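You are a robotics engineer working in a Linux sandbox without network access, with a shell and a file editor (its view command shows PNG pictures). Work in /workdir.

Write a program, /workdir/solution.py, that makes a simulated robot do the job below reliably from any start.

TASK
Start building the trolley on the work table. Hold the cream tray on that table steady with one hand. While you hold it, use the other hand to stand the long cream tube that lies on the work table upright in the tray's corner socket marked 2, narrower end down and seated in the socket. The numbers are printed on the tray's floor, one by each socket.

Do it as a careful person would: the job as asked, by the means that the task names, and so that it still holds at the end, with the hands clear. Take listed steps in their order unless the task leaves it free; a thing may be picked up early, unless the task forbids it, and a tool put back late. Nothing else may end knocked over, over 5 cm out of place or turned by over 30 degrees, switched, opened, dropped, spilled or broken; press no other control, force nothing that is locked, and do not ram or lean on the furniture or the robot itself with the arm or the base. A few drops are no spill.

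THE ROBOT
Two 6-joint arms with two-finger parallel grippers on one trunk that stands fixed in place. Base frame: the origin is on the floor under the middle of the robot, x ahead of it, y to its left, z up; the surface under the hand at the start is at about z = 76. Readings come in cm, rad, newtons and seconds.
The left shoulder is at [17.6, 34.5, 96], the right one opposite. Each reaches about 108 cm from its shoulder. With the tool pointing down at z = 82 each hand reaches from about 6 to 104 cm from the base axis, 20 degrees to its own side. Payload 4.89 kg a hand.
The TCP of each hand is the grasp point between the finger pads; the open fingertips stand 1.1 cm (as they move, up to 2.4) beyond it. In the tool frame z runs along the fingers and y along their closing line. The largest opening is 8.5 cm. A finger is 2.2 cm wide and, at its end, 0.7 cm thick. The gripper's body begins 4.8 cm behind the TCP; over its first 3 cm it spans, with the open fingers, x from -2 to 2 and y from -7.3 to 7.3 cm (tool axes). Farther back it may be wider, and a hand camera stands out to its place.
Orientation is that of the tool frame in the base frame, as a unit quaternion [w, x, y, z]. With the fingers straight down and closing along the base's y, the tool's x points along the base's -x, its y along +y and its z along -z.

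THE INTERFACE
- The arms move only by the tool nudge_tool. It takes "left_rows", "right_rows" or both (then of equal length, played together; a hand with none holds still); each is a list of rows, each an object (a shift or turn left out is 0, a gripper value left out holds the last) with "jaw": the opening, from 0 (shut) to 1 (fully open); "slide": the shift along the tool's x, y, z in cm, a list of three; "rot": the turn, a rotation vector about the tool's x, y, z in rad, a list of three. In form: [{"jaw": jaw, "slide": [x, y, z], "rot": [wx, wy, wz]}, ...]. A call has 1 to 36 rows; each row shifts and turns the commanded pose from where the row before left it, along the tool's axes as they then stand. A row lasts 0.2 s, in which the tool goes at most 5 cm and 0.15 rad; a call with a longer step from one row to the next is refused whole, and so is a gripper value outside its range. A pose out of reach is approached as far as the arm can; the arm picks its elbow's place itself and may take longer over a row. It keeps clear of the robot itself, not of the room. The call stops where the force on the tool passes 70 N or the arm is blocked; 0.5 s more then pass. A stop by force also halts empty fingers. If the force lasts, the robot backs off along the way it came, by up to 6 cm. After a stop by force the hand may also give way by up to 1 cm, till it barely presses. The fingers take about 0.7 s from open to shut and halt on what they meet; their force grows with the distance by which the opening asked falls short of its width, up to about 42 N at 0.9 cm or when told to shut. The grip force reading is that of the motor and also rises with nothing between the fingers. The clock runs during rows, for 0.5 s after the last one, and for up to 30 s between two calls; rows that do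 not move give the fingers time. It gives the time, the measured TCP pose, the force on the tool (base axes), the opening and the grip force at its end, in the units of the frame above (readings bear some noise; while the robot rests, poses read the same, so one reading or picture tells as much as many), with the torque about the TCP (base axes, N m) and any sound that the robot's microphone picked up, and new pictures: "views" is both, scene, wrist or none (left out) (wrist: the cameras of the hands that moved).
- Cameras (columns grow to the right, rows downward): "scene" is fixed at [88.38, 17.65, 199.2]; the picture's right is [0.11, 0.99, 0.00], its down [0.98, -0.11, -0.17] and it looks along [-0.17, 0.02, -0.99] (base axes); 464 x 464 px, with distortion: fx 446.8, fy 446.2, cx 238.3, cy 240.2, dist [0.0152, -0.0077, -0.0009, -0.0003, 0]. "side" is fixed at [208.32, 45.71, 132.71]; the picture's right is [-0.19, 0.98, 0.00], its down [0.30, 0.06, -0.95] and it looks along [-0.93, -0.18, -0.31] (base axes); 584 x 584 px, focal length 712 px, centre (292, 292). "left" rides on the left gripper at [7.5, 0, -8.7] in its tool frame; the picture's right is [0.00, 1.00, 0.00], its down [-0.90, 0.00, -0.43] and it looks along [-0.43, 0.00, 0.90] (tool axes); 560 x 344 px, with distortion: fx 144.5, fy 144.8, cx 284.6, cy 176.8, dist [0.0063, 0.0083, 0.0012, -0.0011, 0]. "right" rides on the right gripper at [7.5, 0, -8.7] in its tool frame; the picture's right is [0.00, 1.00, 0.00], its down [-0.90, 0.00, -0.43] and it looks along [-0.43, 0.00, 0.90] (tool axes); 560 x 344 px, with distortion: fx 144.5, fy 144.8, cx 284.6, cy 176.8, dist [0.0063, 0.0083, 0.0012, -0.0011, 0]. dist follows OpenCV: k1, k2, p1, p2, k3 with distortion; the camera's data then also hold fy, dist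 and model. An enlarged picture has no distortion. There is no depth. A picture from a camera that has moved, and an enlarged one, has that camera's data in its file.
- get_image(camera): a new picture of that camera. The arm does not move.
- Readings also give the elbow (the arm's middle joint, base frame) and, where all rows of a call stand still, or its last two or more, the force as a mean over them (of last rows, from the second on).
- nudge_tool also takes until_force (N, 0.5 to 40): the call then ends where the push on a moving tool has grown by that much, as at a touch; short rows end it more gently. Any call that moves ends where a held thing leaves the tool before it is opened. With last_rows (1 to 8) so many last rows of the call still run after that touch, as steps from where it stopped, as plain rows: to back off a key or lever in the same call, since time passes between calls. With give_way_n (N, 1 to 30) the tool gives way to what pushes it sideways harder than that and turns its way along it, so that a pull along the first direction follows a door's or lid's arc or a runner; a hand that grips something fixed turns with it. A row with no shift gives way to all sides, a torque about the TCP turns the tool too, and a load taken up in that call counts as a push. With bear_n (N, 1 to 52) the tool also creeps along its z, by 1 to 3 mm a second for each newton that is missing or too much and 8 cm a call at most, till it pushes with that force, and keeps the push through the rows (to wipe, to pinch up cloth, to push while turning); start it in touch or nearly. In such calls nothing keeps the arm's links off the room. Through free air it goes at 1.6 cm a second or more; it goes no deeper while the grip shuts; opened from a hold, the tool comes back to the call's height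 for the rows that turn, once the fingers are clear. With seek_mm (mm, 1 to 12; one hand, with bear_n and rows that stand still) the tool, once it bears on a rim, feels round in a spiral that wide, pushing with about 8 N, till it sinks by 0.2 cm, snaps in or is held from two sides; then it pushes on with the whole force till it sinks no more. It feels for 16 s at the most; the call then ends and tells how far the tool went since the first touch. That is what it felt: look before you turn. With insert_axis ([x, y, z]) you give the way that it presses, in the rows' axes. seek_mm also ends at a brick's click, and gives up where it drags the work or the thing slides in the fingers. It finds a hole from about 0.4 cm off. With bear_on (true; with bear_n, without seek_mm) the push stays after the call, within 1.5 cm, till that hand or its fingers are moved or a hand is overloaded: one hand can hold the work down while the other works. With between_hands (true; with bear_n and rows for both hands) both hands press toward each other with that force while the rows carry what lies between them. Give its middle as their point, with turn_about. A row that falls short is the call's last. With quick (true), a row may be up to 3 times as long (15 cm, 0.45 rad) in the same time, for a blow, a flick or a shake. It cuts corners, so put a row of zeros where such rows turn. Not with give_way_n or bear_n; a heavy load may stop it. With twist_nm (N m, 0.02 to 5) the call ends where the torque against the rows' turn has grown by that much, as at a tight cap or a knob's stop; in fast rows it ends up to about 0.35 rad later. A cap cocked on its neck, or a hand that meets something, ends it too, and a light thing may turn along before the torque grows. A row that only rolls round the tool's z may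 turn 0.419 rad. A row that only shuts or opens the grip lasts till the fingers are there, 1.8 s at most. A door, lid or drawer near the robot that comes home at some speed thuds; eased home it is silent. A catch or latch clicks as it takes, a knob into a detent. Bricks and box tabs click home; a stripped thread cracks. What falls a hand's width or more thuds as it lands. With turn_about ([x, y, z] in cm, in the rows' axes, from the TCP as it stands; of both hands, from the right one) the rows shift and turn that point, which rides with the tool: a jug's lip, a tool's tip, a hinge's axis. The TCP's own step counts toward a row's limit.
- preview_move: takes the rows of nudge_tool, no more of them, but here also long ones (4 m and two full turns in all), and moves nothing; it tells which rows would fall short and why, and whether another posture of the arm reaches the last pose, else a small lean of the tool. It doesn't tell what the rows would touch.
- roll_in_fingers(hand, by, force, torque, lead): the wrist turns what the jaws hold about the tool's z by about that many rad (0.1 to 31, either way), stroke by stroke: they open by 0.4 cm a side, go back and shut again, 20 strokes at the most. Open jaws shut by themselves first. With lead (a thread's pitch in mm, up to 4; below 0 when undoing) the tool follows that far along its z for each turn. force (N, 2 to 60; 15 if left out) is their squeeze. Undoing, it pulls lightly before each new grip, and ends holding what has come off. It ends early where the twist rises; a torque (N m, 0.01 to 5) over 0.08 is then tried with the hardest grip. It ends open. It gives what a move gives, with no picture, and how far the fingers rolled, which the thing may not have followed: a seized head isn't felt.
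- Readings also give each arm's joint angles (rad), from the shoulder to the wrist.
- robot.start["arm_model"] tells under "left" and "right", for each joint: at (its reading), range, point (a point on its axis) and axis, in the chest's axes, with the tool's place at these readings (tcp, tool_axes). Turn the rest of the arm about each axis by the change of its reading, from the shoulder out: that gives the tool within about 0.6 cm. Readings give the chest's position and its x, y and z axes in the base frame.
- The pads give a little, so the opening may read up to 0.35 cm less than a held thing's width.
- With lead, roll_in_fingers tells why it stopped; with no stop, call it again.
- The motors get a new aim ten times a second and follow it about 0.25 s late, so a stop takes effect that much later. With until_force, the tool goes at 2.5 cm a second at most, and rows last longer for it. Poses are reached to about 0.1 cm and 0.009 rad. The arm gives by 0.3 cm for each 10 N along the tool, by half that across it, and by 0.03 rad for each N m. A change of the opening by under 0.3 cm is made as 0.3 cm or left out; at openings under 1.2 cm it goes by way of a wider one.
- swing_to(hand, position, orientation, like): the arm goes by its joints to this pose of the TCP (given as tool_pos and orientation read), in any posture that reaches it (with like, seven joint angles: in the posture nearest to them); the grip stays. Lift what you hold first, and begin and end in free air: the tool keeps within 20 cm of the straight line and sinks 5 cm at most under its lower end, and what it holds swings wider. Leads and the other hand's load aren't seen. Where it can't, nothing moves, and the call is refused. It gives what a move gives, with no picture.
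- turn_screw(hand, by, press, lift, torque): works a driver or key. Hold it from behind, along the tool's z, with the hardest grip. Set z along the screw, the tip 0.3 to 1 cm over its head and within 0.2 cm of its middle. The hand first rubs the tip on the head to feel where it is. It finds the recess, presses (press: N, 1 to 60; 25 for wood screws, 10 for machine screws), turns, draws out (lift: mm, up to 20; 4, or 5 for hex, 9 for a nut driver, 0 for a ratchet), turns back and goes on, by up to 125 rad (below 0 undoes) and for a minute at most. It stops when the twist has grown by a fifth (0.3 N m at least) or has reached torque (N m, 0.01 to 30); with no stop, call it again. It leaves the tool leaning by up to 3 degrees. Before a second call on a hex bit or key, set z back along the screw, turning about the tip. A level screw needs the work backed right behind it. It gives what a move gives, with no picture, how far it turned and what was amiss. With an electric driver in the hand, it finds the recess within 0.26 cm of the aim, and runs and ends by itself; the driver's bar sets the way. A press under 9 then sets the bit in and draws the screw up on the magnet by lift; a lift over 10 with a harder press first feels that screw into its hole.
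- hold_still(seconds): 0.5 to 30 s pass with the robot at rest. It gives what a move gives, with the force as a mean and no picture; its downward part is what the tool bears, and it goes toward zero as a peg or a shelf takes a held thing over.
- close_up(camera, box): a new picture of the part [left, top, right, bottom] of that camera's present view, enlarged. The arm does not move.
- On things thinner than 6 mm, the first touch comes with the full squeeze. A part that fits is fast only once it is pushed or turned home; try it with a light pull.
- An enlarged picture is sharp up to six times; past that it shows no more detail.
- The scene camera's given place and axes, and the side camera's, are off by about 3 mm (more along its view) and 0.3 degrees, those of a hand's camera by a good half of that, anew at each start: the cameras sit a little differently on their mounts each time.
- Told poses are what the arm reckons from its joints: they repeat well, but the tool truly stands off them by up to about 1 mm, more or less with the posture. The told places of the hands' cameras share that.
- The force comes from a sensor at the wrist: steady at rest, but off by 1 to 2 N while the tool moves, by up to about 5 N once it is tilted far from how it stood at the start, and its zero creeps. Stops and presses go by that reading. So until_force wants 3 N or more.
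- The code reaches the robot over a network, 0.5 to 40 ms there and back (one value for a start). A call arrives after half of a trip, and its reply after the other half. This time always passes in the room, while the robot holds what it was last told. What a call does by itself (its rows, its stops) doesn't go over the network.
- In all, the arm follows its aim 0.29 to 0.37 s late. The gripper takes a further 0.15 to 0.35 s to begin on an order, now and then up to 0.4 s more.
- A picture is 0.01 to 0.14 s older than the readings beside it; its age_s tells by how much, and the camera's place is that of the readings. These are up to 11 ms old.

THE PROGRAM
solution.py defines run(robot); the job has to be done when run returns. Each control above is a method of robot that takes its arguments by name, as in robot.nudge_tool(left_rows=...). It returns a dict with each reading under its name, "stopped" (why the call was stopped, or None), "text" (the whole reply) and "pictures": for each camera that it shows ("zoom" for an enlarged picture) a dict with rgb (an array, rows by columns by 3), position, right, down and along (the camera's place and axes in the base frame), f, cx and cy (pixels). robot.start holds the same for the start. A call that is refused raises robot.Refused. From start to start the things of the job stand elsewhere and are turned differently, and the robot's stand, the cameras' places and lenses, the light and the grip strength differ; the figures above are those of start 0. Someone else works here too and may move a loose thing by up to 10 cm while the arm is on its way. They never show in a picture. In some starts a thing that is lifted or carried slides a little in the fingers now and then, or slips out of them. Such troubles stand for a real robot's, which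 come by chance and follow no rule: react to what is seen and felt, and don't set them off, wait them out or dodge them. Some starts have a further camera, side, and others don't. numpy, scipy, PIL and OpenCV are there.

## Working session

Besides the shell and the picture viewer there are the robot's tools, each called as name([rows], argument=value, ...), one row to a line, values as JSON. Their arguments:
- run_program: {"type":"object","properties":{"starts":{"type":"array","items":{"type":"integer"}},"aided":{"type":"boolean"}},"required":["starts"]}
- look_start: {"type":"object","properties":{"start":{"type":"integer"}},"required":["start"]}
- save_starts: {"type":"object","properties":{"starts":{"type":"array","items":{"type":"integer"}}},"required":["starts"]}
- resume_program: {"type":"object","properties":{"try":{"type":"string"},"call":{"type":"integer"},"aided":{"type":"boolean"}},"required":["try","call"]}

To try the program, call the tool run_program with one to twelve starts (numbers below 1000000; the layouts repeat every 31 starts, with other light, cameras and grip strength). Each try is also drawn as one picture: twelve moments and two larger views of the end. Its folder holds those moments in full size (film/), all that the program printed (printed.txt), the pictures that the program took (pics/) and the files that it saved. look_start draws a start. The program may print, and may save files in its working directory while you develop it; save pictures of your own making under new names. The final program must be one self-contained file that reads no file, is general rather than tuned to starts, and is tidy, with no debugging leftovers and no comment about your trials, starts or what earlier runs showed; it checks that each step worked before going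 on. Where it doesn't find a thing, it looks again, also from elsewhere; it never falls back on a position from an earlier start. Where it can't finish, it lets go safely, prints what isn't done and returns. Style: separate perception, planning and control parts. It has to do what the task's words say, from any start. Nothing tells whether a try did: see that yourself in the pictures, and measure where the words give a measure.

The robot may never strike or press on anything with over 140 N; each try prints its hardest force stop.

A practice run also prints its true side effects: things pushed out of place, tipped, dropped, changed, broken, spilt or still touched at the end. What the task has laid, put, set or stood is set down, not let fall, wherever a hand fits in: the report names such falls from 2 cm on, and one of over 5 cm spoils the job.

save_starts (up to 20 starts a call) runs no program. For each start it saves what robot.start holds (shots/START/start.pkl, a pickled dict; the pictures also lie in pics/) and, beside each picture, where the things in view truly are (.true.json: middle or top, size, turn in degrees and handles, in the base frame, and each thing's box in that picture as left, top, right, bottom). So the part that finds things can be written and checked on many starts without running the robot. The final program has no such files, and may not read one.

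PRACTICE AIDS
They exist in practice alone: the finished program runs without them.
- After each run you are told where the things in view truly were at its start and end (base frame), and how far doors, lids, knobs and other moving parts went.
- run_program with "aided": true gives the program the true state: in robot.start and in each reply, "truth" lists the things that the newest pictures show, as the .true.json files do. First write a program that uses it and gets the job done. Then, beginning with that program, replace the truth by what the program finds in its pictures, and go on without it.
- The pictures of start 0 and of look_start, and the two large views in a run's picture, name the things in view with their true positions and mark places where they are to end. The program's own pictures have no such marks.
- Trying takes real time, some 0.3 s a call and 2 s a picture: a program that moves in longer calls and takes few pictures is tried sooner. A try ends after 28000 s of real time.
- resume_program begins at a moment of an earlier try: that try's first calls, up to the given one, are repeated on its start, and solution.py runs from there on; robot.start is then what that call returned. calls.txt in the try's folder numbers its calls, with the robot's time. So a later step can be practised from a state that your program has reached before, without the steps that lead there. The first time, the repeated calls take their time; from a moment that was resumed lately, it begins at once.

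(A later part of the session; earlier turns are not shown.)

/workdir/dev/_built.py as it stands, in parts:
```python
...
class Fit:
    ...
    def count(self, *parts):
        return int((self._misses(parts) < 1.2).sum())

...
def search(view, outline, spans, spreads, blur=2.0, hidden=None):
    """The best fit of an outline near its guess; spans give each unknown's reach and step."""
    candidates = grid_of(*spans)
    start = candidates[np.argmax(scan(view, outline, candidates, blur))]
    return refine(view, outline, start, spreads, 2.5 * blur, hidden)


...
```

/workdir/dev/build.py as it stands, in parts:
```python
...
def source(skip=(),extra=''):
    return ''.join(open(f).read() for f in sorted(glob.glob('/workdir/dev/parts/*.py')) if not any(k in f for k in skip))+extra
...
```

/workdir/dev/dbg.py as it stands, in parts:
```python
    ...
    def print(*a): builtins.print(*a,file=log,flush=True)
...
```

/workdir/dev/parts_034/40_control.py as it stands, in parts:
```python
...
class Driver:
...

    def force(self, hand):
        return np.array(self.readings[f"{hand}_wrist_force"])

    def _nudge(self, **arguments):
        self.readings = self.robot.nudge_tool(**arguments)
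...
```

View /workdir/runs/046_start239/film.png

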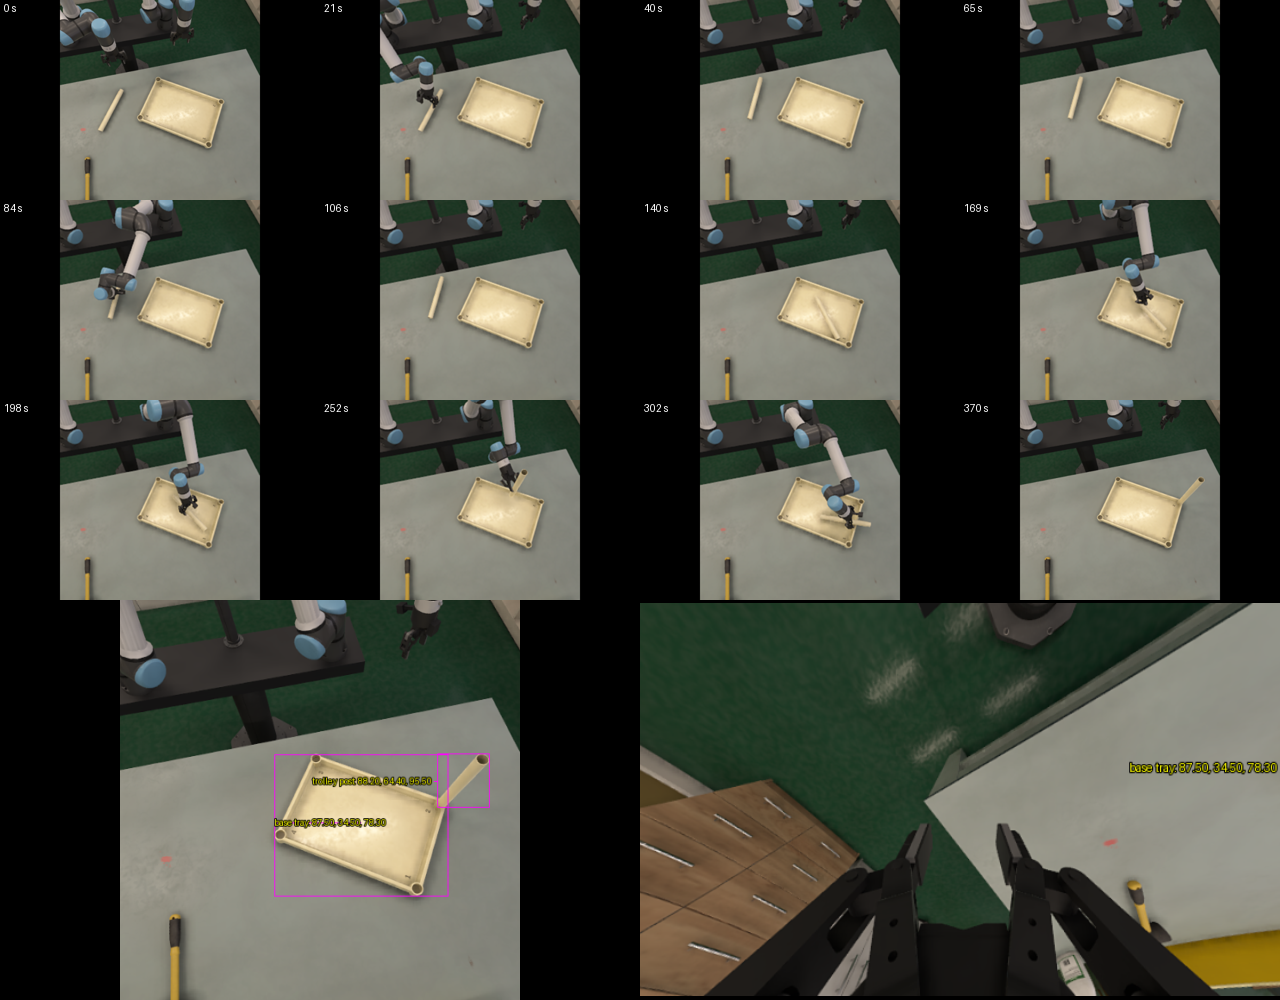

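```bash
cd /workdir/dev; head -420 parts/20_perception.py
```

```text
# ======================================================================================
# Perception
# ======================================================================================

CHART_CELL = 0.5
CHART_X, CHART_Y = np.arange(0, 150, CHART_CELL), np.arange(-100, 120, CHART_CELL)
FINGER_SLOPE = 0.09     # a hand camera sees its own gripper from this far down its picture
CLEAR_EDGE = 0.15       # a relative step in brightness or colour that is an edge beyond doubt
FAINT_EDGE = 0.035
CRISP = 0.15            # the mean miss, in pixels, of an outline on sharp edges
OPEN_GAP = 0.5          # a band this much darker than its sides is a gap
OPEN_BORE = 0.18        # a disc this much darker than its rim is an opening
FIXED = (0, 1)          # the reach and step of an unknown that isn't searched for


@dataclass(frozen=True, eq=False)
class Lens:
    """Where a camera stands, and how it maps places to pixels."""
    pose: Pose
    focal: np.ndarray
    centre: np.ndarray
    distortion: np.ndarray
    size: np.ndarray
    on_hand: bool

    @staticmethod
    def of(picture, camera):
        axes = np.column_stack([picture[name] for name in ("right", "down", "along")])
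        return Lens(Pose(np.array(picture["position"]), axes),
                    np.array([picture["f"], picture.get("fy", picture["f"])]),
                    np.array([picture["cx"], picture["cy"]]) - 0.5,
                    np.array(picture.get("dist", np.zeros(5))),
                    np.array(picture["rgb"].shape[1::-1]), camera in HANDS)

    def project(self, points):
        """The pixels of points, and whether each one is in view."""
        local = (points - self.pose.place) @ self.pose.axes
        depth = np.maximum(local[..., 2], 1e-3)
        x, y = local[..., 0] / depth, local[..., 1] / depth
        r2 = x * x + y * y
        seen = (r2 < 5.0) & (local[..., 2] > 1.0) & (y < (FINGER_SLOPE if self.on_hand else np.inf))
        if self.distortion.any():
            k1, k2, p1, p2, k3 = self.distortion
            r2 = np.minimum(r2, 5.0)
            gain = 1 + r2 * (k1 + r2 * (k2 + r2 * k3))
            x, y = (x * gain + 2 * p1 * x * y + p2 * (r2 + 2 * x * x),
                    y * gain + 2 * p2 * x * y + p1 * (r2 + 2 * y * y))
        pixels = np.stack([x, y], -1) * self.focal + self.centre
        seen &= ((pixels > 2) & (pixels < self.size - 3)).all(-1)
        return np.clip(pixels, -1e4, 1e4), seen

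    def box(self, points, margin):
        """The part of the picture that holds the points in view and a margin, or None."""
        pixels, seen = self.project(points)
        if not seen.any():
            return None
        depths = ((points[seen] - self.pose.place) @ self.pose.axes)[:, 2:]
        pad = margin * self.focal / depths
        low = np.maximum((pixels[seen] - pad).min(0), 0)
        high = np.minimum((pixels[seen] + pad).max(0), self.size - 1)
        return [int(value) for value in (*low, *np.ceil(high))]


class View:
    """A picture as brightness and warmth (red less blue), with its lens."""

    def __init__(self, picture, camera):
        self.camera, self.lens = camera, Lens.of(picture, camera)
        rgb = picture["rgb"].astype(np.float32)
        self.channels = np.dstack([rgb.mean(2) + 8, rgb[..., 0] - rgb[..., 2]])

    @property
    def eye(self):
        return self.lens.pose.place

    def sample(self, pixels):
        """The channels at a two-dimensional array of pixels."""
        return cv2.remap(self.channels, pixels.astype(np.float32), None, cv2.INTER_LINEAR,
                         borderMode=cv2.BORDER_REPLICATE)

    def lightness_at(self, points):
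        """The logarithm of the brightness at a two-dimensional array of places."""
        return np.log(self.sample(self.lens.project(points)[0])[..., 0])

    def gradients(self, blur):
        """Both channels' sharp slopes along both picture axes, relative to the brightness."""
        blurred = [cv2.GaussianBlur(self.channels, (0, 0), size) for size in (blur, 3 * blur)]
        narrow, wide = (np.stack(np.gradient(image, axis=(1, 0)), -1) for image in blurred)
        sharpness = 1 - (np.linalg.norm(wide, axis=(2, 3), keepdims=True)
                         / (np.linalg.norm(narrow, axis=(2, 3), keepdims=True) + 1e-6))
        return narrow * np.maximum(sharpness, 0) * 4 * blur / blurred[1][..., :1, None]


# ---- Outlines: the edges that a thing shows to an eye, for any values of its unknowns -----

def circle(centre, radius, first, second, angles):
    """Points and tangents of circles in the plane of first and second."""
    cosine, sine = np.cos(angles)[..., None], np.sin(angles)[..., None]
    first, second = first[..., None, :], second[..., None, :]
    return (centre[..., None, :] + radius * (cosine * first + sine * second),
            cosine * second - sine * first)


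def joined(parts):
    """One array of points and one of tangents from several pairs of them."""
    pairs = [np.broadcast_arrays(*part) for part in parts]
    return tuple(np.concatenate(arrays, -2) for arrays in zip(*pairs))


class TubeOutline:
    """A tube near a guess. Unknowns: shifts along it, sideways and deep; turns in the last two."""

    BODY = np.linspace(SPIGOT_LENGTH + 0.3, TUBE_LENGTH - SPIGOT_LENGTH, 44)
    SPIGOT = np.linspace(0.25, SPIGOT_LENGTH - 0.6, 6)
    SIDES = ((BODY, TUBE_RADIUS), (SPIGOT, SPIGOT_RADIUS), (TUBE_LENGTH - SPIGOT, TUBE_RADIUS))
    ARC = np.linspace(-1.0, 1.0, 11)
    PARTS = np.repeat(["body", "spigot", "collar", "tip", "butt"],
                      [2 * len(stations) for stations, _ in SIDES] + 2 * [len(ARC)])

    def __init__(self, guess, deep, pivot=TUBE_LENGTH / 2):
        self.guess, self.pivot = guess, pivot
        sideways = unit(np.cross(deep, guess.heading))
        self.frame = np.array([guess.heading, sideways, np.cross(guess.heading, sideways)])

    def thing(self, values):
        heading = self.guess.heading + values[..., 3:] @ self.frame[1:]
        heading = heading / np.linalg.norm(heading, axis=-1, keepdims=True)
        pivot = self.guess.at(self.pivot) + values[..., :3] @ self.frame
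        return Tube(pivot + self.pivot * heading, heading)

    def edges(self, values, eye):
        tube = self.thing(values)
        beyond = ((eye - tube.tip) * tube.heading).sum(-1, keepdims=True)
        near = eye - tube.tip - beyond * tube.heading
        distance = np.linalg.norm(near, axis=-1, keepdims=True) + 1e-6
        near = near / distance
        side = np.cross(tube.heading, near)
        parts = []
        for stations, radius in self.SIDES:
            graze = np.minimum(radius / distance, 0.99)
            for sign in (1, -1):
                start = tube.tip + radius * (graze * near + sign * np.sqrt(1 - graze ** 2) * side)
                parts.append((start[..., None, :] - stations[:, None] * tube.heading[..., None, :],
                              tube.heading[..., None, :]))
        for end, radius, face_seen in ((tube.tip, SPIGOT_RADIUS, beyond > 0),
                                       (tube.at(TUBE_LENGTH), TUBE_RADIUS, beyond < -TUBE_LENGTH)):
            parts.append(circle(end, radius, np.where(face_seen, -near, near), side, self.ARC))
        return joined(parts)


class TrayOutline:
    """A tray near a guess. Unknowns: two shifts and a turn."""

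    RING = np.linspace(0, 2 * np.pi, 20, endpoint=False)
    WALL = np.linspace(-0.82, 0.82, 32)
    PARTS = np.repeat(["ring", "wall"], [4 * len(RING), 4 * len(WALL)])

    def __init__(self, guess):
        self.guess = guess

    def thing(self, values):
        return self.guess.moved(values[:2], values[2])

    def edges(self, values, eye):
        middle = self.guess.middle + values[..., :2] @ np.eye(3)[:2]
        yaw = self.guess.yaw + values[..., 2]
        x = np.stack([np.cos(yaw), np.sin(yaw), 0 * yaw], -1)
        y = np.cross(UP, x)
        parts = [circle(middle + a * x + b * y, MOUTH_RADIUS, x, y, self.RING)
                 for a, b in Tray.CORNER_SIGNS * SOCKET_GRID]
        for out, along, (reach, span) in ((x, y, SOCKET_GRID), (-x, y, SOCKET_GRID),
                                          (y, x, SOCKET_GRID[::-1]), (-y, x, SOCKET_GRID[::-1])):
            face = middle + (reach + WALL_OUTSIDE) * out
            face_seen = ((eye - face) * out).sum(-1, keepdims=True) > 0
            face = face - np.where(face_seen, RIM_Z - TABLE_Z - 0.3, 0.7) * UP
            parts.append((face[..., None, :] + span * self.WALL[:, None] * along[..., None, :],
                          along[..., None, :]))
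        return joined(parts)


class MouthOutline:
    """A socket's chamfered mouth near a guess. Unknowns: shifts across and along the sight line."""

    RING = np.linspace(0, 2 * np.pi, 60, endpoint=False)
    FAR_SIDE = np.linspace(-1.5, 1.5, 30)
    PARTS = np.repeat(["ring", "bore"], [len(RING), len(FAR_SIDE)])

    def __init__(self, guess, eye):
        self.guess = guess
        self.away = level(azimuth(guess - eye))
        self.sideways = np.cross(UP, self.away)
        self.frame = np.array([self.away, self.sideways, unit(guess - eye)])

    def thing(self, values):
        return self.guess + values @ self.frame

    def edges(self, values, eye):
        centre = self.thing(values)
        return joined([circle(centre, MOUTH_RADIUS, self.away, self.sideways, self.RING),
                       circle(centre - CHAMFER * UP, MOUTH_RADIUS - CHAMFER, self.away,
                              self.sideways, self.FAR_SIDE)])


# ---- Fitting outlines to the edges in pictures --------------------------------------------

@dataclass(frozen=True, eq=False)
class Fit:
    """A fitted thing, which points of its outline were in view, and how far each missed an edge."""
    thing: object
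    parts: np.ndarray
    seen: np.ndarray
    misses: np.ndarray

    def _misses(self, parts):
        """The misses of these parts' points in view; with no part named, of all."""
        return self.misses[self.seen & np.isin(self.parts, parts or self.parts)]

    def count(self, *parts):
        return int((self._misses(parts) < 1.2).sum())

    def share(self, *parts):
        return self.count(*parts) / max(1, len(self._misses(parts)))

    def error(self, *parts):
        """The mean miss in pixels, a point with no edge counting as two."""
        misses = np.minimum(self._misses(parts), 2.0)
        return float(misses.mean()) if len(misses) else 2.0


def edges_in(view, outline, values):
    """An outline's pixels, its normals there, and which of them are in view."""
    points, tangents = outline.edges(values, view.eye)
    pixels, seen = view.lens.project(points)
    along = view.lens.project(points + 0.02 * tangents)[0] - pixels
    along /= np.linalg.norm(along, axis=-1, keepdims=True) + 1e-9
    return pixels, along[..., ::-1] * [1, -1], seen


def grid_of(*spans):
    """All combinations of values within +-reach, for pairs of reach and step."""
    values = [step * np.arange(-round(reach / step), round(reach / step) + 1)
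              for reach, step in spans]
    return np.array(list(itertools.product(*values)))


def scan(view, outline, candidates, blur):
    """How well each candidate's outline lies on edges; a part counts by the root of its size."""
    gradients = view.gradients(blur)
    parts = [outline.PARTS == name for name in np.unique(outline.PARTS)]
    scores = []
    for some in np.array_split(candidates, len(candidates) // 2000 + 1):
        pixels, normals, seen = edges_in(view, outline, some)
        columns, rows = np.moveaxis(np.rint(pixels * seen[..., None]).astype(int), -1, 0)
        steps = np.linalg.norm((gradients[rows, columns] * normals[..., None, :]).sum(-1), axis=-1)
        steps = np.tanh(steps / CLEAR_EDGE) * seen
        scores.append(sum(np.sqrt(part.sum()) * steps[:, part].sum(1)
                          / np.maximum(seen[:, part].sum(1), 0.3 * part.sum()) for part in parts))
    return np.concatenate(scores)


def nearest_edges(view, pixels, normals, reach):
    """For each pixel, how far along its normal the likeliest edge lies, and its height."""
    offsets = np.arange(-reach - 7, reach + 7.1, 0.5)
    line = pixels[:, None] + offsets[:, None] * normals[:, None]
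    along = normals[:, None, ::-1] * [1, -1]
    profile = np.mean([view.sample(line + k * along) for k in (-2, -1, 0, 1, 2)], axis=0)
    slopes = [ndimage.gaussian_filter1d(profile, blur, axis=1, order=1) for blur in (2.0, 6.0)]
    narrow, wide = np.linalg.norm(slopes, axis=-1)
    steps = 8.5 * np.maximum(narrow - wide, 0) / profile[..., 0].mean(1, keepdims=True)
    peaks = ((steps >= np.roll(steps, 1, 1)) & (steps > np.roll(steps, -1, 1))
             & (steps > 0.3 * ndimage.maximum_filter1d(steps, 17, axis=1))
             & (abs(offsets) <= reach))
    best = np.argmax(peaks * steps * np.exp(-(offsets / reach) ** 2), axis=1)
    rows = np.arange(len(best))
    before, top, after = (steps[rows, best + k] for k in (-1, 0, 1))
    between = 0.25 * (before - after) / np.minimum(before - 2 * top + after, -1e-9)
    return offsets[best] + np.clip(between, -0.25, 0.25), top * peaks[rows, best]


def refine(view, outline, start, spreads, reach=5.0, hidden=None):
    """Draws an outline onto the edges near it; spreads tell how well each unknown is known."""
    values = start = np.zeros(len(spreads)) + start
    for width in (reach, max(0.6 * reach, 2.0), 2.0, 2.0):
        pixels, normals, seen = edges_in(view, outline, values)
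        if hidden:
            seen &= ~hidden(outline.edges(values, view.eye)[0], view.eye)
        offsets, steps = nearest_edges(view, pixels, normals, width)
        weights = seen * (steps > FAINT_EDGE) * np.sqrt(np.minimum(steps / CLEAR_EDGE, 1))

        def misses(trial):
            moved = view.lens.project(outline.edges(trial, view.eye)[0])[0]
            return ((moved - pixels) * normals).sum(1) - offsets

        def residuals(trial):
            miss = misses(trial) / (0.3 * width)
            pulls = weights * 0.3 * width * np.sign(miss) * np.sqrt(np.log1p(miss ** 2))
            return np.r_[pulls, (trial - start) / spreads]

        values = least_squares(residuals, values, x_scale=spreads, max_nfev=12).x
    return Fit(outline.thing(values), outline.PARTS, seen,
               np.where(weights > 0, abs(misses(values)), np.inf))


def search(view, outline, spans, spreads, blur=2.0, hidden=None):
    """The best fit of an outline near its guess; spans give each unknown's reach and step."""
    candidates = grid_of(*spans)
    start = candidates[np.argmax(scan(view, outline, candidates, blur))]
    return refine(view, outline, start, spreads, 2.5 * blur, hidden)


# ---- The table as seen from above ---------------------------------------------------------

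def box_kernel(length, width, angle, offset=0.0, reach=36.0):
    """The chart cells of a turned rectangle, set off sideways from the kernel's middle."""
    steps = np.arange(-reach, reach + 0.01, CHART_CELL)
    x, y = np.meshgrid(steps, steps, indexing="ij")
    along, across = x * np.cos(angle) + y * np.sin(angle), y * np.cos(angle) - x * np.sin(angle)
    inside = (np.clip((length / 2 - abs(along)) / CHART_CELL + 0.5, 0, 1)
              * np.clip((width / 2 - abs(across - offset)) / CHART_CELL + 0.5, 0, 1))
    return inside.astype(np.float32)


def mean_over(image, kernel):
    return cv2.filter2D(image.astype(np.float32), -1, kernel / kernel.sum(),
                        borderType=cv2.BORDER_CONSTANT)


class Chart:
    """A view laid out on a level plane, with colours taken relative to the table's."""

    def __init__(self, view, height):
        x, y = np.meshgrid(CHART_X, CHART_Y, indexing="ij")
        self.eye, self.places = view.eye, np.dstack([x, y, np.full_like(x, height)])
        pixels, self.seen = view.lens.project(self.places)
        self.seen &= np.linalg.norm(self.places - view.eye, axis=-1) < 2.6 * (view.eye[2] - height)
        brightness, warmth = np.moveaxis(view.sample(pixels), -1, 0)
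        channels = np.dstack([np.log(brightness), warmth / brightness])
        known = channels[self.seen] if self.seen.any() else channels[0]
        light = known[known[:, 0] >= np.percentile(known[:, 0], 70) - 0.5]
        grey = np.percentile(light[:, 1], 35)
        table = np.median(light[abs(light[:, 1] - grey) < 0.06], axis=0)
        self.lightness, self.warmth = np.moveaxis(channels - table, -1, 0)
        self.cream = (np.clip((self.warmth - 0.07) / 0.08, 0, 1) * (self.warmth < 0.5)
                      * (self.lightness > -0.45) * self.seen)
        self.bare = (abs(self.warmth) < 0.1) & (abs(self.lightness) < 0.55) & self.seen

    def rough_tray(self):
        """The tray's likeliest place and turn, and the share of its outline that agrees."""
        length, width = 2 * (np.add(SOCKET_GRID, WALL_OUTSIDE))
        other = self.bare & (self.cream < 0.2)
        best = (-np.inf, None)
        for yaw in np.radians(np.arange(0, 180, 2.5)):
            whole = box_kernel(length, width, yaw)
            border = whole - box_kernel(length - 8, width - 8, yaw)
            around = box_kernel(length + 11, width + 11, yaw, reach=42) - box_kernel(
                length + 3, width + 3, yaw, reach=42)
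            score = mean_over(self.cream - other, border) - mean_over(self.cream, around)
            cell = np.unravel_index(score.argmax(), score.shape)
            if score[cell] > best[0]:
                best = (score[cell], Tray(np.r_[self.places[cell][:2], RIM_Z], yaw))
        return best[1], best[0]

    def rough_tubes(self, tray):
        """The likeliest places of a lying tube, best first; either end may be the tip."""
        outside = tray.distance_outside(on_sight_line(self.eye, self.places, RIM_Z))
        off_walls = abs(outside + WALL_OUTSIDE / 2) > 1.2
        weight = np.where(outside > 0, self.cream, 1) * off_walls
        # Against grey or a glare the tube stands out by its warmth, on cream by its shadows alone.
        tones = np.minimum(self.lightness, 0.9)[..., None] + self.warmth[..., None] * [1.5, 0]
        best, angles = np.full(weight.shape, -np.inf), np.zeros(weight.shape)
        for angle in np.radians(np.arange(0, 180, 3)):
            core = mean_over(tones, box_kernel(3, 2.0, angle, reach=4))
            flanks = [mean_over(tones, box_kernel(3, 0.8, angle, k, reach=4)) for k in (-2.5, 2.5)]
            ridge = np.clip((core - np.maximum(*flanks)).max(-1) / 0.12, -0.3, 1) * weight
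            score = (mean_over(ridge, box_kernel(TUBE_LENGTH, 1, angle, reach=22))
                     - 0.5 * mean_over(ridge, box_kernel(TUBE_LENGTH + 8, 1, angle, reach=22)))
            angles[score > best] = angle
            best = np.maximum(best, score)
        peaks = np.argwhere((best == ndimage.maximum_filter(best, 13)) & (best > 0.12))
        cells = sorted(map(tuple, peaks), key=lambda cell: -best[cell])[:5]
        return [lying_tube(self.places[cell], angles[cell]) for cell in cells]

    def room(self, tube):
        """For each cell, how far the table around it is bare, the tube not counting."""
        places = self.places.reshape(-1, 3)
        near = segment_distances(places, places, tube.tip[None], tube.at(TUBE_LENGTH)[None])
        free = self.bare | (near.reshape(self.bare.shape) < TUBE_RADIUS + 2.0)
        blocked = ndimage.binary_opening(~free, np.ones((2, 2)))
        return Room(ndimage.distance_transform_edt(~blocked) * CHART_CELL)


@dataclass(frozen=True, eq=False)
class Room:
    """How much bare table there is around each place."""
    distances: np.ndarray

    def around(self, points):
        cells = np.rint((points[..., :2] - (CHART_X[0], CHART_Y[0])) / CHART_CELL).astype(int)
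        cells = np.clip(cells, 0, np.array(self.distances.shape) - 1)
        return self.distances[cells[..., 0], cells[..., 1]]


# ---- The numbers by the sockets -----------------------------------------------------------

DIGIT_INSET = 3.35      # from the socket, along both walls
DIGIT_SCALE = 16        # pixels per cm
DIGIT_STROKES = {
    1: [(-.55, .5), (0, .78), (0, -.75), (-.55, -.75), (.55, -.75)],
    2: [(-.42, .42), (-.3, .68), (0, .76), (.33, .66), (.43, .4), (.3, .1), (-.3, -.42),
        (-.48, -.73), (.55, -.73)],
    3: [(-.42, .45), (-.27, .7), (0, .76), (.33, .66), (.42, .4), (.27, .12), (-.1, .03),
        (.3, -.08), (.46, -.38), (.33, -.68), (0, -.76), (-.3, -.7), (-.46, -.42)],
    4: [(.3, -.8), (.3, .78), (.2, .78), (-.55, -.38), (.62, -.38)]}


def digit_template(digit):
    canvas = np.zeros((8 * 36, 8 * 28), np.uint8)
    line = np.array(DIGIT_STROKES[digit]) * [1, -1] * 8 * DIGIT_SCALE + [8 * 14, 8 * 18]
    cv2.polylines(canvas, [line.astype(np.int32)], False, 255, round(0.3 * 8 * DIGIT_SCALE))
    small = cv2.resize(canvas, (28, 36), interpolation=cv2.INTER_AREA).astype(np.float32)
```

```bash
cd /workdir/dev; tail -n +421 parts/20_perception.py
```

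```text
    return cv2.GaussianBlur(small, (0, 0), 1.0)


def digit_scores(view, tray, corner):
    """How well each digit, upright and upside down, matches the floor by one socket."""
    steps = np.arange(-1.8, 1.8, 1 / DIGIT_SCALE)
    x, y = np.meshgrid(steps, -steps)
    middle = Tray.CORNER_SIGNS[corner] * np.subtract(SOCKET_GRID, DIGIT_INSET)
    pixels, seen = view.lens.project(
        tray.outward(np.dstack([x + middle[0], y + middle[1], np.full_like(x, FLOOR_Z - RIM_Z)])))
    if seen.mean() < 0.9:
        return np.zeros((2, len(DIGIT_STROKES)))
    patch = np.log(view.sample(pixels)[..., 0])
    ink = cv2.morphologyEx(patch, cv2.MORPH_BLACKHAT, np.ones((13, 13), np.uint8))
    return np.array([[cv2.matchTemplate(turned, digit_template(digit), cv2.TM_CCOEFF_NORMED).max()
                      for digit in DIGIT_STROKES] for turned in (ink, ink[::-1, ::-1].copy())])


def wanted_corner(scores):
    """The corner whose number is the wanted one, from scores by corner, turn and digit; or None."""
    evidence = np.maximum(scores - 0.55, 0)
    totals = np.zeros(4)
    for turn, digits in itertools.product((0, 1), itertools.permutations(DIGIT_STROKES)):
        corner = digits.index(WANTED_SOCKET)
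        total = sum(evidence[k, turn, digit - 1] for k, digit in enumerate(digits))
        totals[corner] = max(totals[corner], total)
    second, first = np.sort(totals)[-2:]
    return int(totals.argmax()) if first - second > 0.15 else None


# ---- Finding and measuring the things -----------------------------------------------------

def shows_sides(fit):
    return fit.count("body") >= 12 and fit.share("body") > 0.7


def shows_tube(fit, ends=("tip", "butt", "spigot")):
    """Whether a fit has the tube's sides and at least one of these parts at its ends."""
    return shows_sides(fit) and any(
        fit.count(end) >= 5 and fit.share(end) > (0.8 if end == "spigot" else 0.5) for end in ends)


def resting_in_sight(tray, seen, eye):
    """The tube that looks like the seen one from this eye, and rests on what lies under it."""
    tube = seen
    for _ in range(3):
        resting = tray.resting(tube)
        tip, butt = (on_sight_line(eye, seen.at(end), resting.at(end)[2])
                     for end in (0, TUBE_LENGTH))
        tube = Tube((tip + butt + TUBE_LENGTH * unit(tip - butt)) / 2, unit(tip - butt))
    return tray.resting(tube)


def is_right_way_round(view, tube):
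    """Whether the ends' widths in the picture suit this tube clearly better than its reverse."""
    right, wrong = (refine(view, TubeOutline(guess, UP), 0, [1, 1, 1, 0.03, 0.005])
                    for guess in (tube, tube.flipped()))
    ends = "spigot", "collar"
    return wrong.error(*ends) > 1.5 * right.error(*ends) + 0.1 and right.share() > 0.83


def tube_near(view, guess, tray):
    """The lying tube near a guess, of which either end may be the tip; or None."""
    spreads = [1, 1, 0.3, 0.03, 0.01]
    sides = search(view, TubeOutline(guess, UP),
                   [(3, 0.3), (1.8, 0.15), FIXED, (0.08, 0.01), FIXED], spreads).thing
    tilts = [FIXED, (0.25, 0.025)] if tray.distance_outside(guess.points()).min() < 0 else [FIXED]
    fit = min((search(view, TubeOutline(tube, guess.middle - view.eye),
                      [(4.5, 0.15), (0.15, 0.15), FIXED, FIXED, tilt], spreads)
               for tube in (sides, sides.flipped()) for tilt in tilts), key=Fit.error)
    if shows_tube(fit) and is_right_way_round(view, fit.thing):
        return resting_in_sight(tray, fit.thing, view.eye)
    return None


def wall_shift(view, tray, place):
    """The shift that puts the wall nearest to a place where the cream colour ends; or None."""
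    local = ((place - tray.middle) @ tray.axes)[:2]
    axis = np.argmax(abs(local) - SOCKET_GRID)
    outward = np.sign(local[axis]) * tray.axes[:, axis]
    offsets = np.linspace(-3.0, 3.0, 121)
    across = tray.middle + (SOCKET_GRID[axis] + WALL_OUTSIDE + offsets[:, None]) * outward
    along = np.linspace(-0.8, 0.8, 60)[:, None] * SOCKET_GRID[1 - axis] * tray.axes[:, 1 - axis]
    pixels, seen = view.lens.project(across[:, None] + along)
    if seen.all(0).sum() < 8:
        return None
    brightness, warmth = np.moveaxis(view.sample(pixels[:, seen.all(0)]), -1, 0)
    profile = np.median(warmth / brightness, axis=1)
    edge = ndimage.gaussian_filter1d(profile, 2, order=1).argmin()
    is_clear = abs(offsets[edge]) < 2.3 and profile[edge - 8] - profile[edge + 8] > 0.13
    return offsets[edge] * outward if is_clear else None


def gap_darkness(view, mouth):
    """How dark the band between the tube's shoulder and the socket's rim is; faint once seated."""
    near = level(azimuth(view.eye - mouth))
    heights = np.arange(-1.5, 1.5, 0.025)[:, None]
    points = circle(mouth + heights * UP, TUBE_RADIUS, near, np.cross(UP, near),
                    np.linspace(-1.35, 1.35, 55))[0]
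    unrolled = cv2.GaussianBlur(view.lightness_at(points), (0, 0), 1)
    dark = cv2.morphologyEx(unrolled, cv2.MORPH_BLACKHAT, np.ones((31, 1), np.uint8))
    return float(np.percentile(dark[20:-20].max(0), 90))


def bore_darkness(view, top):
    """How much darker than its rim, all round, a standing tube's bore near this place is."""
    centres = top + grid_of((2.0, 0.05), (2.0, 0.05), FIXED)
    angles = np.linspace(0, 2 * np.pi, 24, endpoint=False)
    rim, bore = (view.lightness_at(circle(centres, radius, *np.eye(3)[:2], angles)[0])
                 for radius in (TUBE_RADIUS - 0.1, TUBE_RADIUS - 0.35))
    return float(np.percentile(rim - bore, 10, axis=1).max())


class Eyes:
    """Takes pictures, and finds and measures the things in them."""

    def __init__(self, robot, pose_of):
        self.robot, self.pose_of = robot, pose_of
        self.lenses = {camera: Lens.of(picture, camera)
                       for camera, picture in robot.start["pictures"].items()}
        self.mounts = {hand: pose_of(hand).inverse() @ self.lenses[hand].pose for hand in HANDS}

    def lens(self, camera):
        if camera in HANDS:
            return replace(self.lenses[camera], pose=self.pose_of(camera) @ self.mounts[camera])
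        return self.lenses[camera]

    def look(self, camera):
        return View(self.robot.get_image(camera=camera)["pictures"][camera], camera)

    def close_up(self, camera, points, margin):
        """An enlarged view of those points that the camera sees, or else its whole view."""
        box = self.lens(camera).box(points, margin)
        if box is None:
            return self.look(camera)
        return View(self.robot.close_up(camera=camera, box=box)["pictures"]["zoom"], camera)

    def find_tray(self, view, known):
        """The tray with its wanted corner, or None. An unmoved tray's numbers aren't read anew."""
        rough, agreement = Chart(view, RIM_Z - 1).rough_tray()
        if agreement < 0.35:
            return None
        camera = view.camera
        view = self.close_up(camera, np.vstack([rough.corners, rough.middle]), 4.0)
        fit = search(view, TrayOutline(rough), [(1.2, 0.2), (1.2, 0.2), (0.035, 0.007)],
                     [1, 1, 0.03])
        if fit.count("ring") < 20 or fit.share() < 0.45:
            return None
        tray = fit.thing
        for same in (tray, tray.moved((0, 0), np.pi)):
            if known and same.distance_to(known) < 3.0:
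                return replace(same, wanted=known.wanted)
        scores = np.array([digit_scores(view, tray, corner) for corner in range(4)])
        for corner in range(4):
            if wanted_corner(scores) is None:
                near = self.close_up(camera, tray.corners[corner, None], 8.0)
                scores[corner] = digit_scores(near, tray, corner)
        wanted = wanted_corner(scores)
        return None if wanted is None else replace(tray, wanted=wanted)

    def find_tube(self, view, tray):
        """The lying tube and the room on the table, or None."""
        chart = Chart(view, TABLE_Z + TUBE_RADIUS)
        for rough in chart.rough_tubes(tray):
            guess = resting_in_sight(tray, rough, view.eye)
            tube = tube_near(self.close_up(view.camera, guess.points(), 5.5), guess, tray)
            if tube:
                return tube, chart.room(tube)
        return None

    def tube_under(self, hand, guess, tray, with_ends):
        """The lying tube as the hand's camera sees it near a guess, or None.

        Unless an end is asked for, near, and well in view, only the sides are measured.
        """
        lens, beyond_ends = self.lens(hand), guess.at(np.array([[-3.0], [TUBE_LENGTH + 3.0]]))
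        near = np.linalg.norm(beyond_ends - self.pose_of(hand).place, axis=1) < 23
        with_ends = with_ends and (lens.project(beyond_ends)[1] & near).any()
        fit = search(self.close_up(hand, guess.points(), 4.0), TubeOutline(guess, UP),
                     [(2 * with_ends, 0.15), (1.8, 0.15), (1, 0.5), (0.03, 0.015), FIXED],
                     [1 if with_ends else 0.05, 1, 0.7, 0.03, 0.03])
        ends_agree = shows_tube(fit) and (fit.error("spigot", "collar") < 1.0)
        if not (ends_agree if with_ends else shows_sides(fit)):
            return None
        resting = tray.resting(fit.thing)
        return resting if resting.distance_to(fit.thing) < 1.2 else fit.thing

    def tube_in(self, hand, guess):
        """The held tube in the tool's frame, wherever it has slid from a guess; or None."""
        pose = self.pose_of(hand)

        def gripped(tube):
            return TubeOutline(tube, pose.axes[:, 2], (tube.tip - pose.place) @ tube.heading)

        before = guess.carried_by(pose)
        close = [(0.6, 0.1), (0.2, 0.1), (0.8, 0.2), FIXED, (0.08, 0.02)]
        far = [(7, 0.2), (0.2, 0.2), (1.6, 0.4), FIXED, (0.45, 0.045)]
        spreads = [2, 0.3, 1, 0.03, 0.2]
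        view = self.close_up(hand, before.points(), 3.0)
        fit = search(view, gripped(before), close, spreads)
        if not shows_tube(fit) or fit.share() < 0.85:
            rough = search(self.look(hand), gripped(before), far, spreads, 1.3).thing
            new_view = self.close_up(hand, rough.points(), 3.0)
            new_fit = search(new_view, gripped(rough), close, spreads)
            if not shows_tube(fit) or new_fit.error() < fit.error():
                view, fit = new_view, new_fit
        ends = ["tip", "spigot"] if fit.share("body") > 0.85 else ["tip"]
        if not (view.lens.project(fit.thing.tip)[1] and shows_tube(fit, ends)):
            return None
        if fit.error("body", "spigot") > CRISP:
            # The glossy sides mirror a bright background, so the tube looks too thin and too far.
            # Where a swing about the grip explains the tip's place, that is believed instead.
            swings = [FIXED, (0.2, 0.1), FIXED, FIXED, (0.4, 0.004)]
            swung = search(view, gripped(before), swings, [0.01, 0.3, 0.01, 0.03, 0.2])
            if swung.share("tip") > 0.7 and np.linalg.norm(swung.thing.tip - fit.thing.tip) < 1.4:
                fit = swung
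        return fit.thing.seen_from(pose)

    def tray_under(self, hand, guess):
        """The tray, set right across the wall that the hand's camera sees under it; or None."""
        shift = wall_shift(self.look(hand), guess, self.pose_of(hand).place)
        return None if shift is None else guess.moved(shift)

    def mouth_and_tip(self, hand, socket, held):
        """The socket's mouth (or None), and whether the held tube's tip is where it should be."""
        tube = held.carried_by(self.pose_of(hand))
        view = self.close_up(hand, np.array([socket, tube.tip]), 3.0)

        def behind_tube(points, eye):
            sight = np.broadcast_to(eye, points.shape)
            ends = tube.at(TUBE_RADIUS - 0.2)[None], tube.at(TUBE_LENGTH)[None]
            return segment_distances(sight, points, *ends)[:, 0] < TUBE_RADIUS + 0.5

        mouth = search(view, MouthOutline(socket, view.eye), [(2.2, 0.05), (2.2, 0.05), (0.6, 0.3)],
                       [1, 1, 0.5], 1.5, behind_tube)
        tip = refine(view, TubeOutline(tube, tube.tip - view.eye, 0.0), 0,
                     [0.03, 0.03, 0.003, 0.001, 0.001], 3.0)
        is_mouth = mouth.count("ring") >= 20 and mouth.share() > 0.6
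        return mouth.thing if is_mouth else None, tip.share("tip") > 0.6

    def is_seated(self, hand, mouth):
        """Whether the hand's camera sees no gap between the tube's shoulder and the rim."""
        return gap_darkness(self.close_up(hand, mouth[None], 3.0), mouth) < OPEN_GAP

    def is_standing(self, tube):
        """Whether the fixed camera sees this upright tube, by its open end or by its sides."""
        view = self.close_up("scene", tube.points(), 4.0)
        if bore_darkness(view, tube.at(TUBE_LENGTH)) > OPEN_BORE:
            return True
        fit = search(view, TubeOutline(tube, level(azimuth(tube.tip - view.eye))),
                     [FIXED, (1.6, 0.1), (1.6, 0.1), FIXED, FIXED], [0.1, 1, 1, 0.01, 0.01])
        return fit.count("body") >= 20 and fit.share("body", "collar", "butt") > 0.7
```

```bash
cd /workdir/dev; sed -n 125,262p parts/30_planning.py; python - <<'E'
import ast,re,build
src=build.source()
t=ast.parse(src)
names=[]
for n in ast.walk(t):
    if isinstance(n,(ast.FunctionDef,ast.ClassDef)): names.append(n.name)
for n in t.body:
    if isinstance(n,ast.Assign):
        for x in n.targets:
            for y in ast.walk(x):
                if isinstance(y,ast.Name): names.append(y.id)
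for n in sorted(set(names)):
    c=len(re.findall(r'\b'+n+r'\b',src))
    if c<=names.count(n) and not n.startswith('__'): print('unused',n)
for n in ast.walk(t):
    if isinstance(n,ast.FunctionDef):
        used={x.id for x in ast.walk(n) if isinstance(x,ast.Name) and isinstance(x.ctx,ast.Load)}
        for a in n.args.args:
            if a.arg not in used and a.arg!='self': print('unused arg',n.name,a.arg)
        st={x.id for x in ast.walk(n) if isinstance(x,ast.Name) and isinstance(x.ctx,ast.Store)}
        for s in st-used-{'_'}: print('unused var',n.name,s)
print(re.findall(r'\.force\(',src))
print([l for l in src.split('\n') if re.search(r'open\(|truth|pickle|print\(|imwrite|\.save',l)])
E
```

```text
    @property
    def park(self):
        """A posture beside the work, out of the other arm's way and the cameras' view."""
        return np.array([-0.85, -0.25, 1.95, 1.70, np.pi / 2, -0.3])


def lowest(capsules):
    return float((np.minimum(capsules[:, 2], capsules[:, 5]) - capsules[:, 6]).min())


def leaning_axes(along, approach, lean):
    """Tool axes with the camera toward along and the fingers leaning that way from approach."""
    x = np.cos(lean) * along - np.sin(lean) * approach
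    z = np.sin(lean) * along + np.cos(lean) * approach
    return np.column_stack([x, np.cross(z, x), z])


@dataclass(frozen=True, eq=False)
class Grip:
    """A way to take the tube: where, how far leaning, the camera to which end, how wide open.

    With a skew, the hand stands turned against the tube, which the jaws swing in as they shut.
    """
    from_tip: float
    lean: float
    camera_to: int = 1
    jaws: float = FULL_OPENING
    skew: float = 0.0

    def pose(self, tube):
        approach = unit(tube.heading[2] * tube.heading - UP)
        along = turn_matrix(self.skew * approach) @ tube.heading
        return Pose(tube.at(self.from_tip) - GRIP_ABOVE_AXIS * approach,
                    leaning_axes(self.camera_to * along, approach, self.lean))

    @property
    def shut(self):
        return replace(self, skew=0.0)

    @property
    def held(self):
        """The tube in the tool's frame."""
        tube = lying_tube(np.zeros(3), 0.0)
        return tube.seen_from(self.shut.pose(tube))


STANDING_GRIP = Grip(GRIP_FROM_TIP, GRIP_LEAN)


@dataclass(frozen=True, eq=False)
class Misgrip:
    """A grip that didn't get the tube, and isn't to be repeated."""
    hand: str
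    jaws: float
    pose: Pose

    def is_like(self, hand, jaws, pose):
        return ((hand, jaws) == (self.hand, self.jaws)
                and np.linalg.norm(pose.place - self.pose.place) < 2
                and pose.axes[:, 0] @ self.pose.axes[:, 0] > 0.9)


def moving_grips():
    """Grips for moving the tube on the table, each with a cost for being awkward."""
    jaws_and_skews = ((FULL_OPENING, 0.0), (NARROW_OPENING, 0.0),
                      (FULL_OPENING, 0.22), (FULL_OPENING, -0.22))
    for from_end, lean, camera_to, (jaws, skew) in itertools.product(
            np.arange(8.0, 30.0, 3.0), (30, 42, 52, 20, 0, -20), (1, -1), jaws_and_skews):
        from_tip = from_end if camera_to > 0 else TUBE_LENGTH - from_end
        cost = ((from_end - 16) ** 2 / 30 + abs(lean - 30) / 20 + (FULL_OPENING - jaws) / 7
                + 5 * abs(skew))
        yield Grip(from_tip, np.radians(lean), camera_to, jaws, skew), cost


@dataclass(frozen=True, eq=False)
class Hold:
    """A way to hold the tray, in the tray's own axes."""
    local: Pose

    def pose(self, tray):
        return Pose(tray.outward(self.local.place), tray.axes @ self.local.axes)


@dataclass(frozen=True, eq=False)
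class Roles:
    """Which hand stands the tube, from which side, and how the other holds the tray."""
    stander: str
    facing: float
    waiting_tilt: float
    hold: Hold
    cost: float

    @property
    def holder(self):
        return other_hand(self.stander)


def standing_pose(held, tip, facing):
    """The tool pose that has the held tube upright with its tip at this place."""
    axes = leaning_axes(-UP, level(facing), GRIP_LEAN)
    axes = turn_onto(axes @ held.heading, -UP) @ axes
    return Pose(tip - axes @ held.tip, axes)


def tilted_pose(held, tip, facing, toward, tilt):
    """The same, but with the tube's upper end tilted toward a direction."""
    return standing_pose(held, tip, facing).turned(turn_matrix(tilt * np.cross(UP, toward)), tip)


def waiting_pose(held, tray, facing, tilt):
    """The tool pose that has the tube near the socket, leaning in over the tray."""
    inward = unit(tray.middle - tray.socket)
    return tilted_pose(held, tray.socket + 4 * UP + 6 * inward, facing, inward, tilt)


def feeling_offset(touches):
    """Where to aim beside the mouth's middle after so many touches on its rim: on a spiral."""
    return 0.14 * np.sqrt(max(0, touches - 1)) * level(2.4 * touches)


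def backing_off(facing):
    """The shift that takes the opened fingers away from the standing tube."""
    return 3 * UP - 9 * level(facing)


def lookout_pose(base, target):
    """A pose high over the table from which the hand's camera sees the area around a target."""
    forward = level(azimuth(target - base))
    reach = np.clip((target - base) @ forward - 15, 35, 75)
    return Pose(np.r_[(base + reach * forward)[:2], TABLE_Z + 42],
                leaning_axes(-forward, -UP, np.radians(-20)))


def table_places(near, tray, room):
    """Ways to lay the tube on bare table, each with a cost for crowding."""
    for dx, dy in itertools.product(np.arange(-55, 56, 5.0), repeat=2):
        if room.around(near.middle + [dx, dy, 0]) < 5:
unused arg edges eye
[]
['                print(f"Trouble: {trouble}.")', '        print(f"Not done: {missing}.")', '        print(f"The tube stands seated in socket {WANTED_SOCKET}.")']
```

```bash
cd /workdir/dev; python - <<'E'
p='parts/40_control.py'; s=open(p).read()
old='''    def force(self, hand):
        return np.array(self.readings[f"{hand}_wrist_force"])

'''
assert s.count(old)==1
open(p,'w').write(s.replace(old,''))
E
python - <<'E'
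import ast,re,sys
sys.path.insert(0,'/workdir/dev')
import build
src=build.source(); t=ast.parse(src)
attrs={n.attr for n in ast.walk(t) if isinstance(n,ast.Attribute)}
for c in t.body:
    if isinstance(c,ast.ClassDef):
        for f in c.body:
            if isinstance(f,ast.FunctionDef) and not f.name.startswith('__') and f.name not in attrs: print('unused method',c.name,f.name)
E
python build.py; cp -r parts parts_047; cp ../solution.py final_047.py; wc -l ../solution.py; awk 'length>100' ../solution.py; grep -n -i -E 'dbg|debug|truth|open\(|start [0-9]|trial|TODO' ../solution.py; python -c "import ast;ast.parse(open('/workdir/solution.py').read())"; cat summ.py; md5sum ../solution.py
```

```text
1917 ../solution.py
534:        def misses(trial):
535:            moved = view.lens.project(outline.edges(trial, view.eye)[0])[0]
538:        def residuals(trial):
539:            miss = misses(trial) / (0.3 * width)
541:            return np.r_[pulls, (trial - start) / spreads]
import glob,re,sys,collections
tot=collections.Counter()
for f in sorted(sum((glob.glob(f'/workdir/runs/{a}*/log.txt') for a in sys.argv[1:]),[])):
    L=[l for l in open(f).read().split('\n') if l]; ev=[]; top=''; last=''; prev=''
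    for i,l in enumerate(L):
        if l.startswith(('stand ','take ','roll ','lay ')): top=l.split()[0]; ev+= ['ROLL'] if top=='roll' else ['relay'] if top=='lay' else []
        if '|' in l: last=l
        if l.strip().startswith(('learn_from','put_back')): ev.append(l.split()[0].upper())
        if l.startswith(('Trying','Trouble')):
            m=re.search(r'n=(\d+).*row (\d+).*the held',last)
            if m and 'held thing' in l:
                e='slip:lift' if 'was stopped' in l else f'slip:{top}{m[2]}/{m[1]}'
                tot['slip:lift' if 'lift' in e else 'slip:lay' if top=='lay' else 'slip:stand%d'%(int(m[2])*3//(int(m[1])+1))]+=1
            else: e='{'+l.split(': ')[1][:36]+'}'; tot[e]+=1
            ev.append(e)
    print(f.split('/')[3],'OK' if L[-1].startswith('The tube stands') else 'FAIL',' '.join(ev))
for k,v in tot.most_common(): print(v,k)
06f134ae3ffacc552e33ac3a87af64b0  ../solution.py
```

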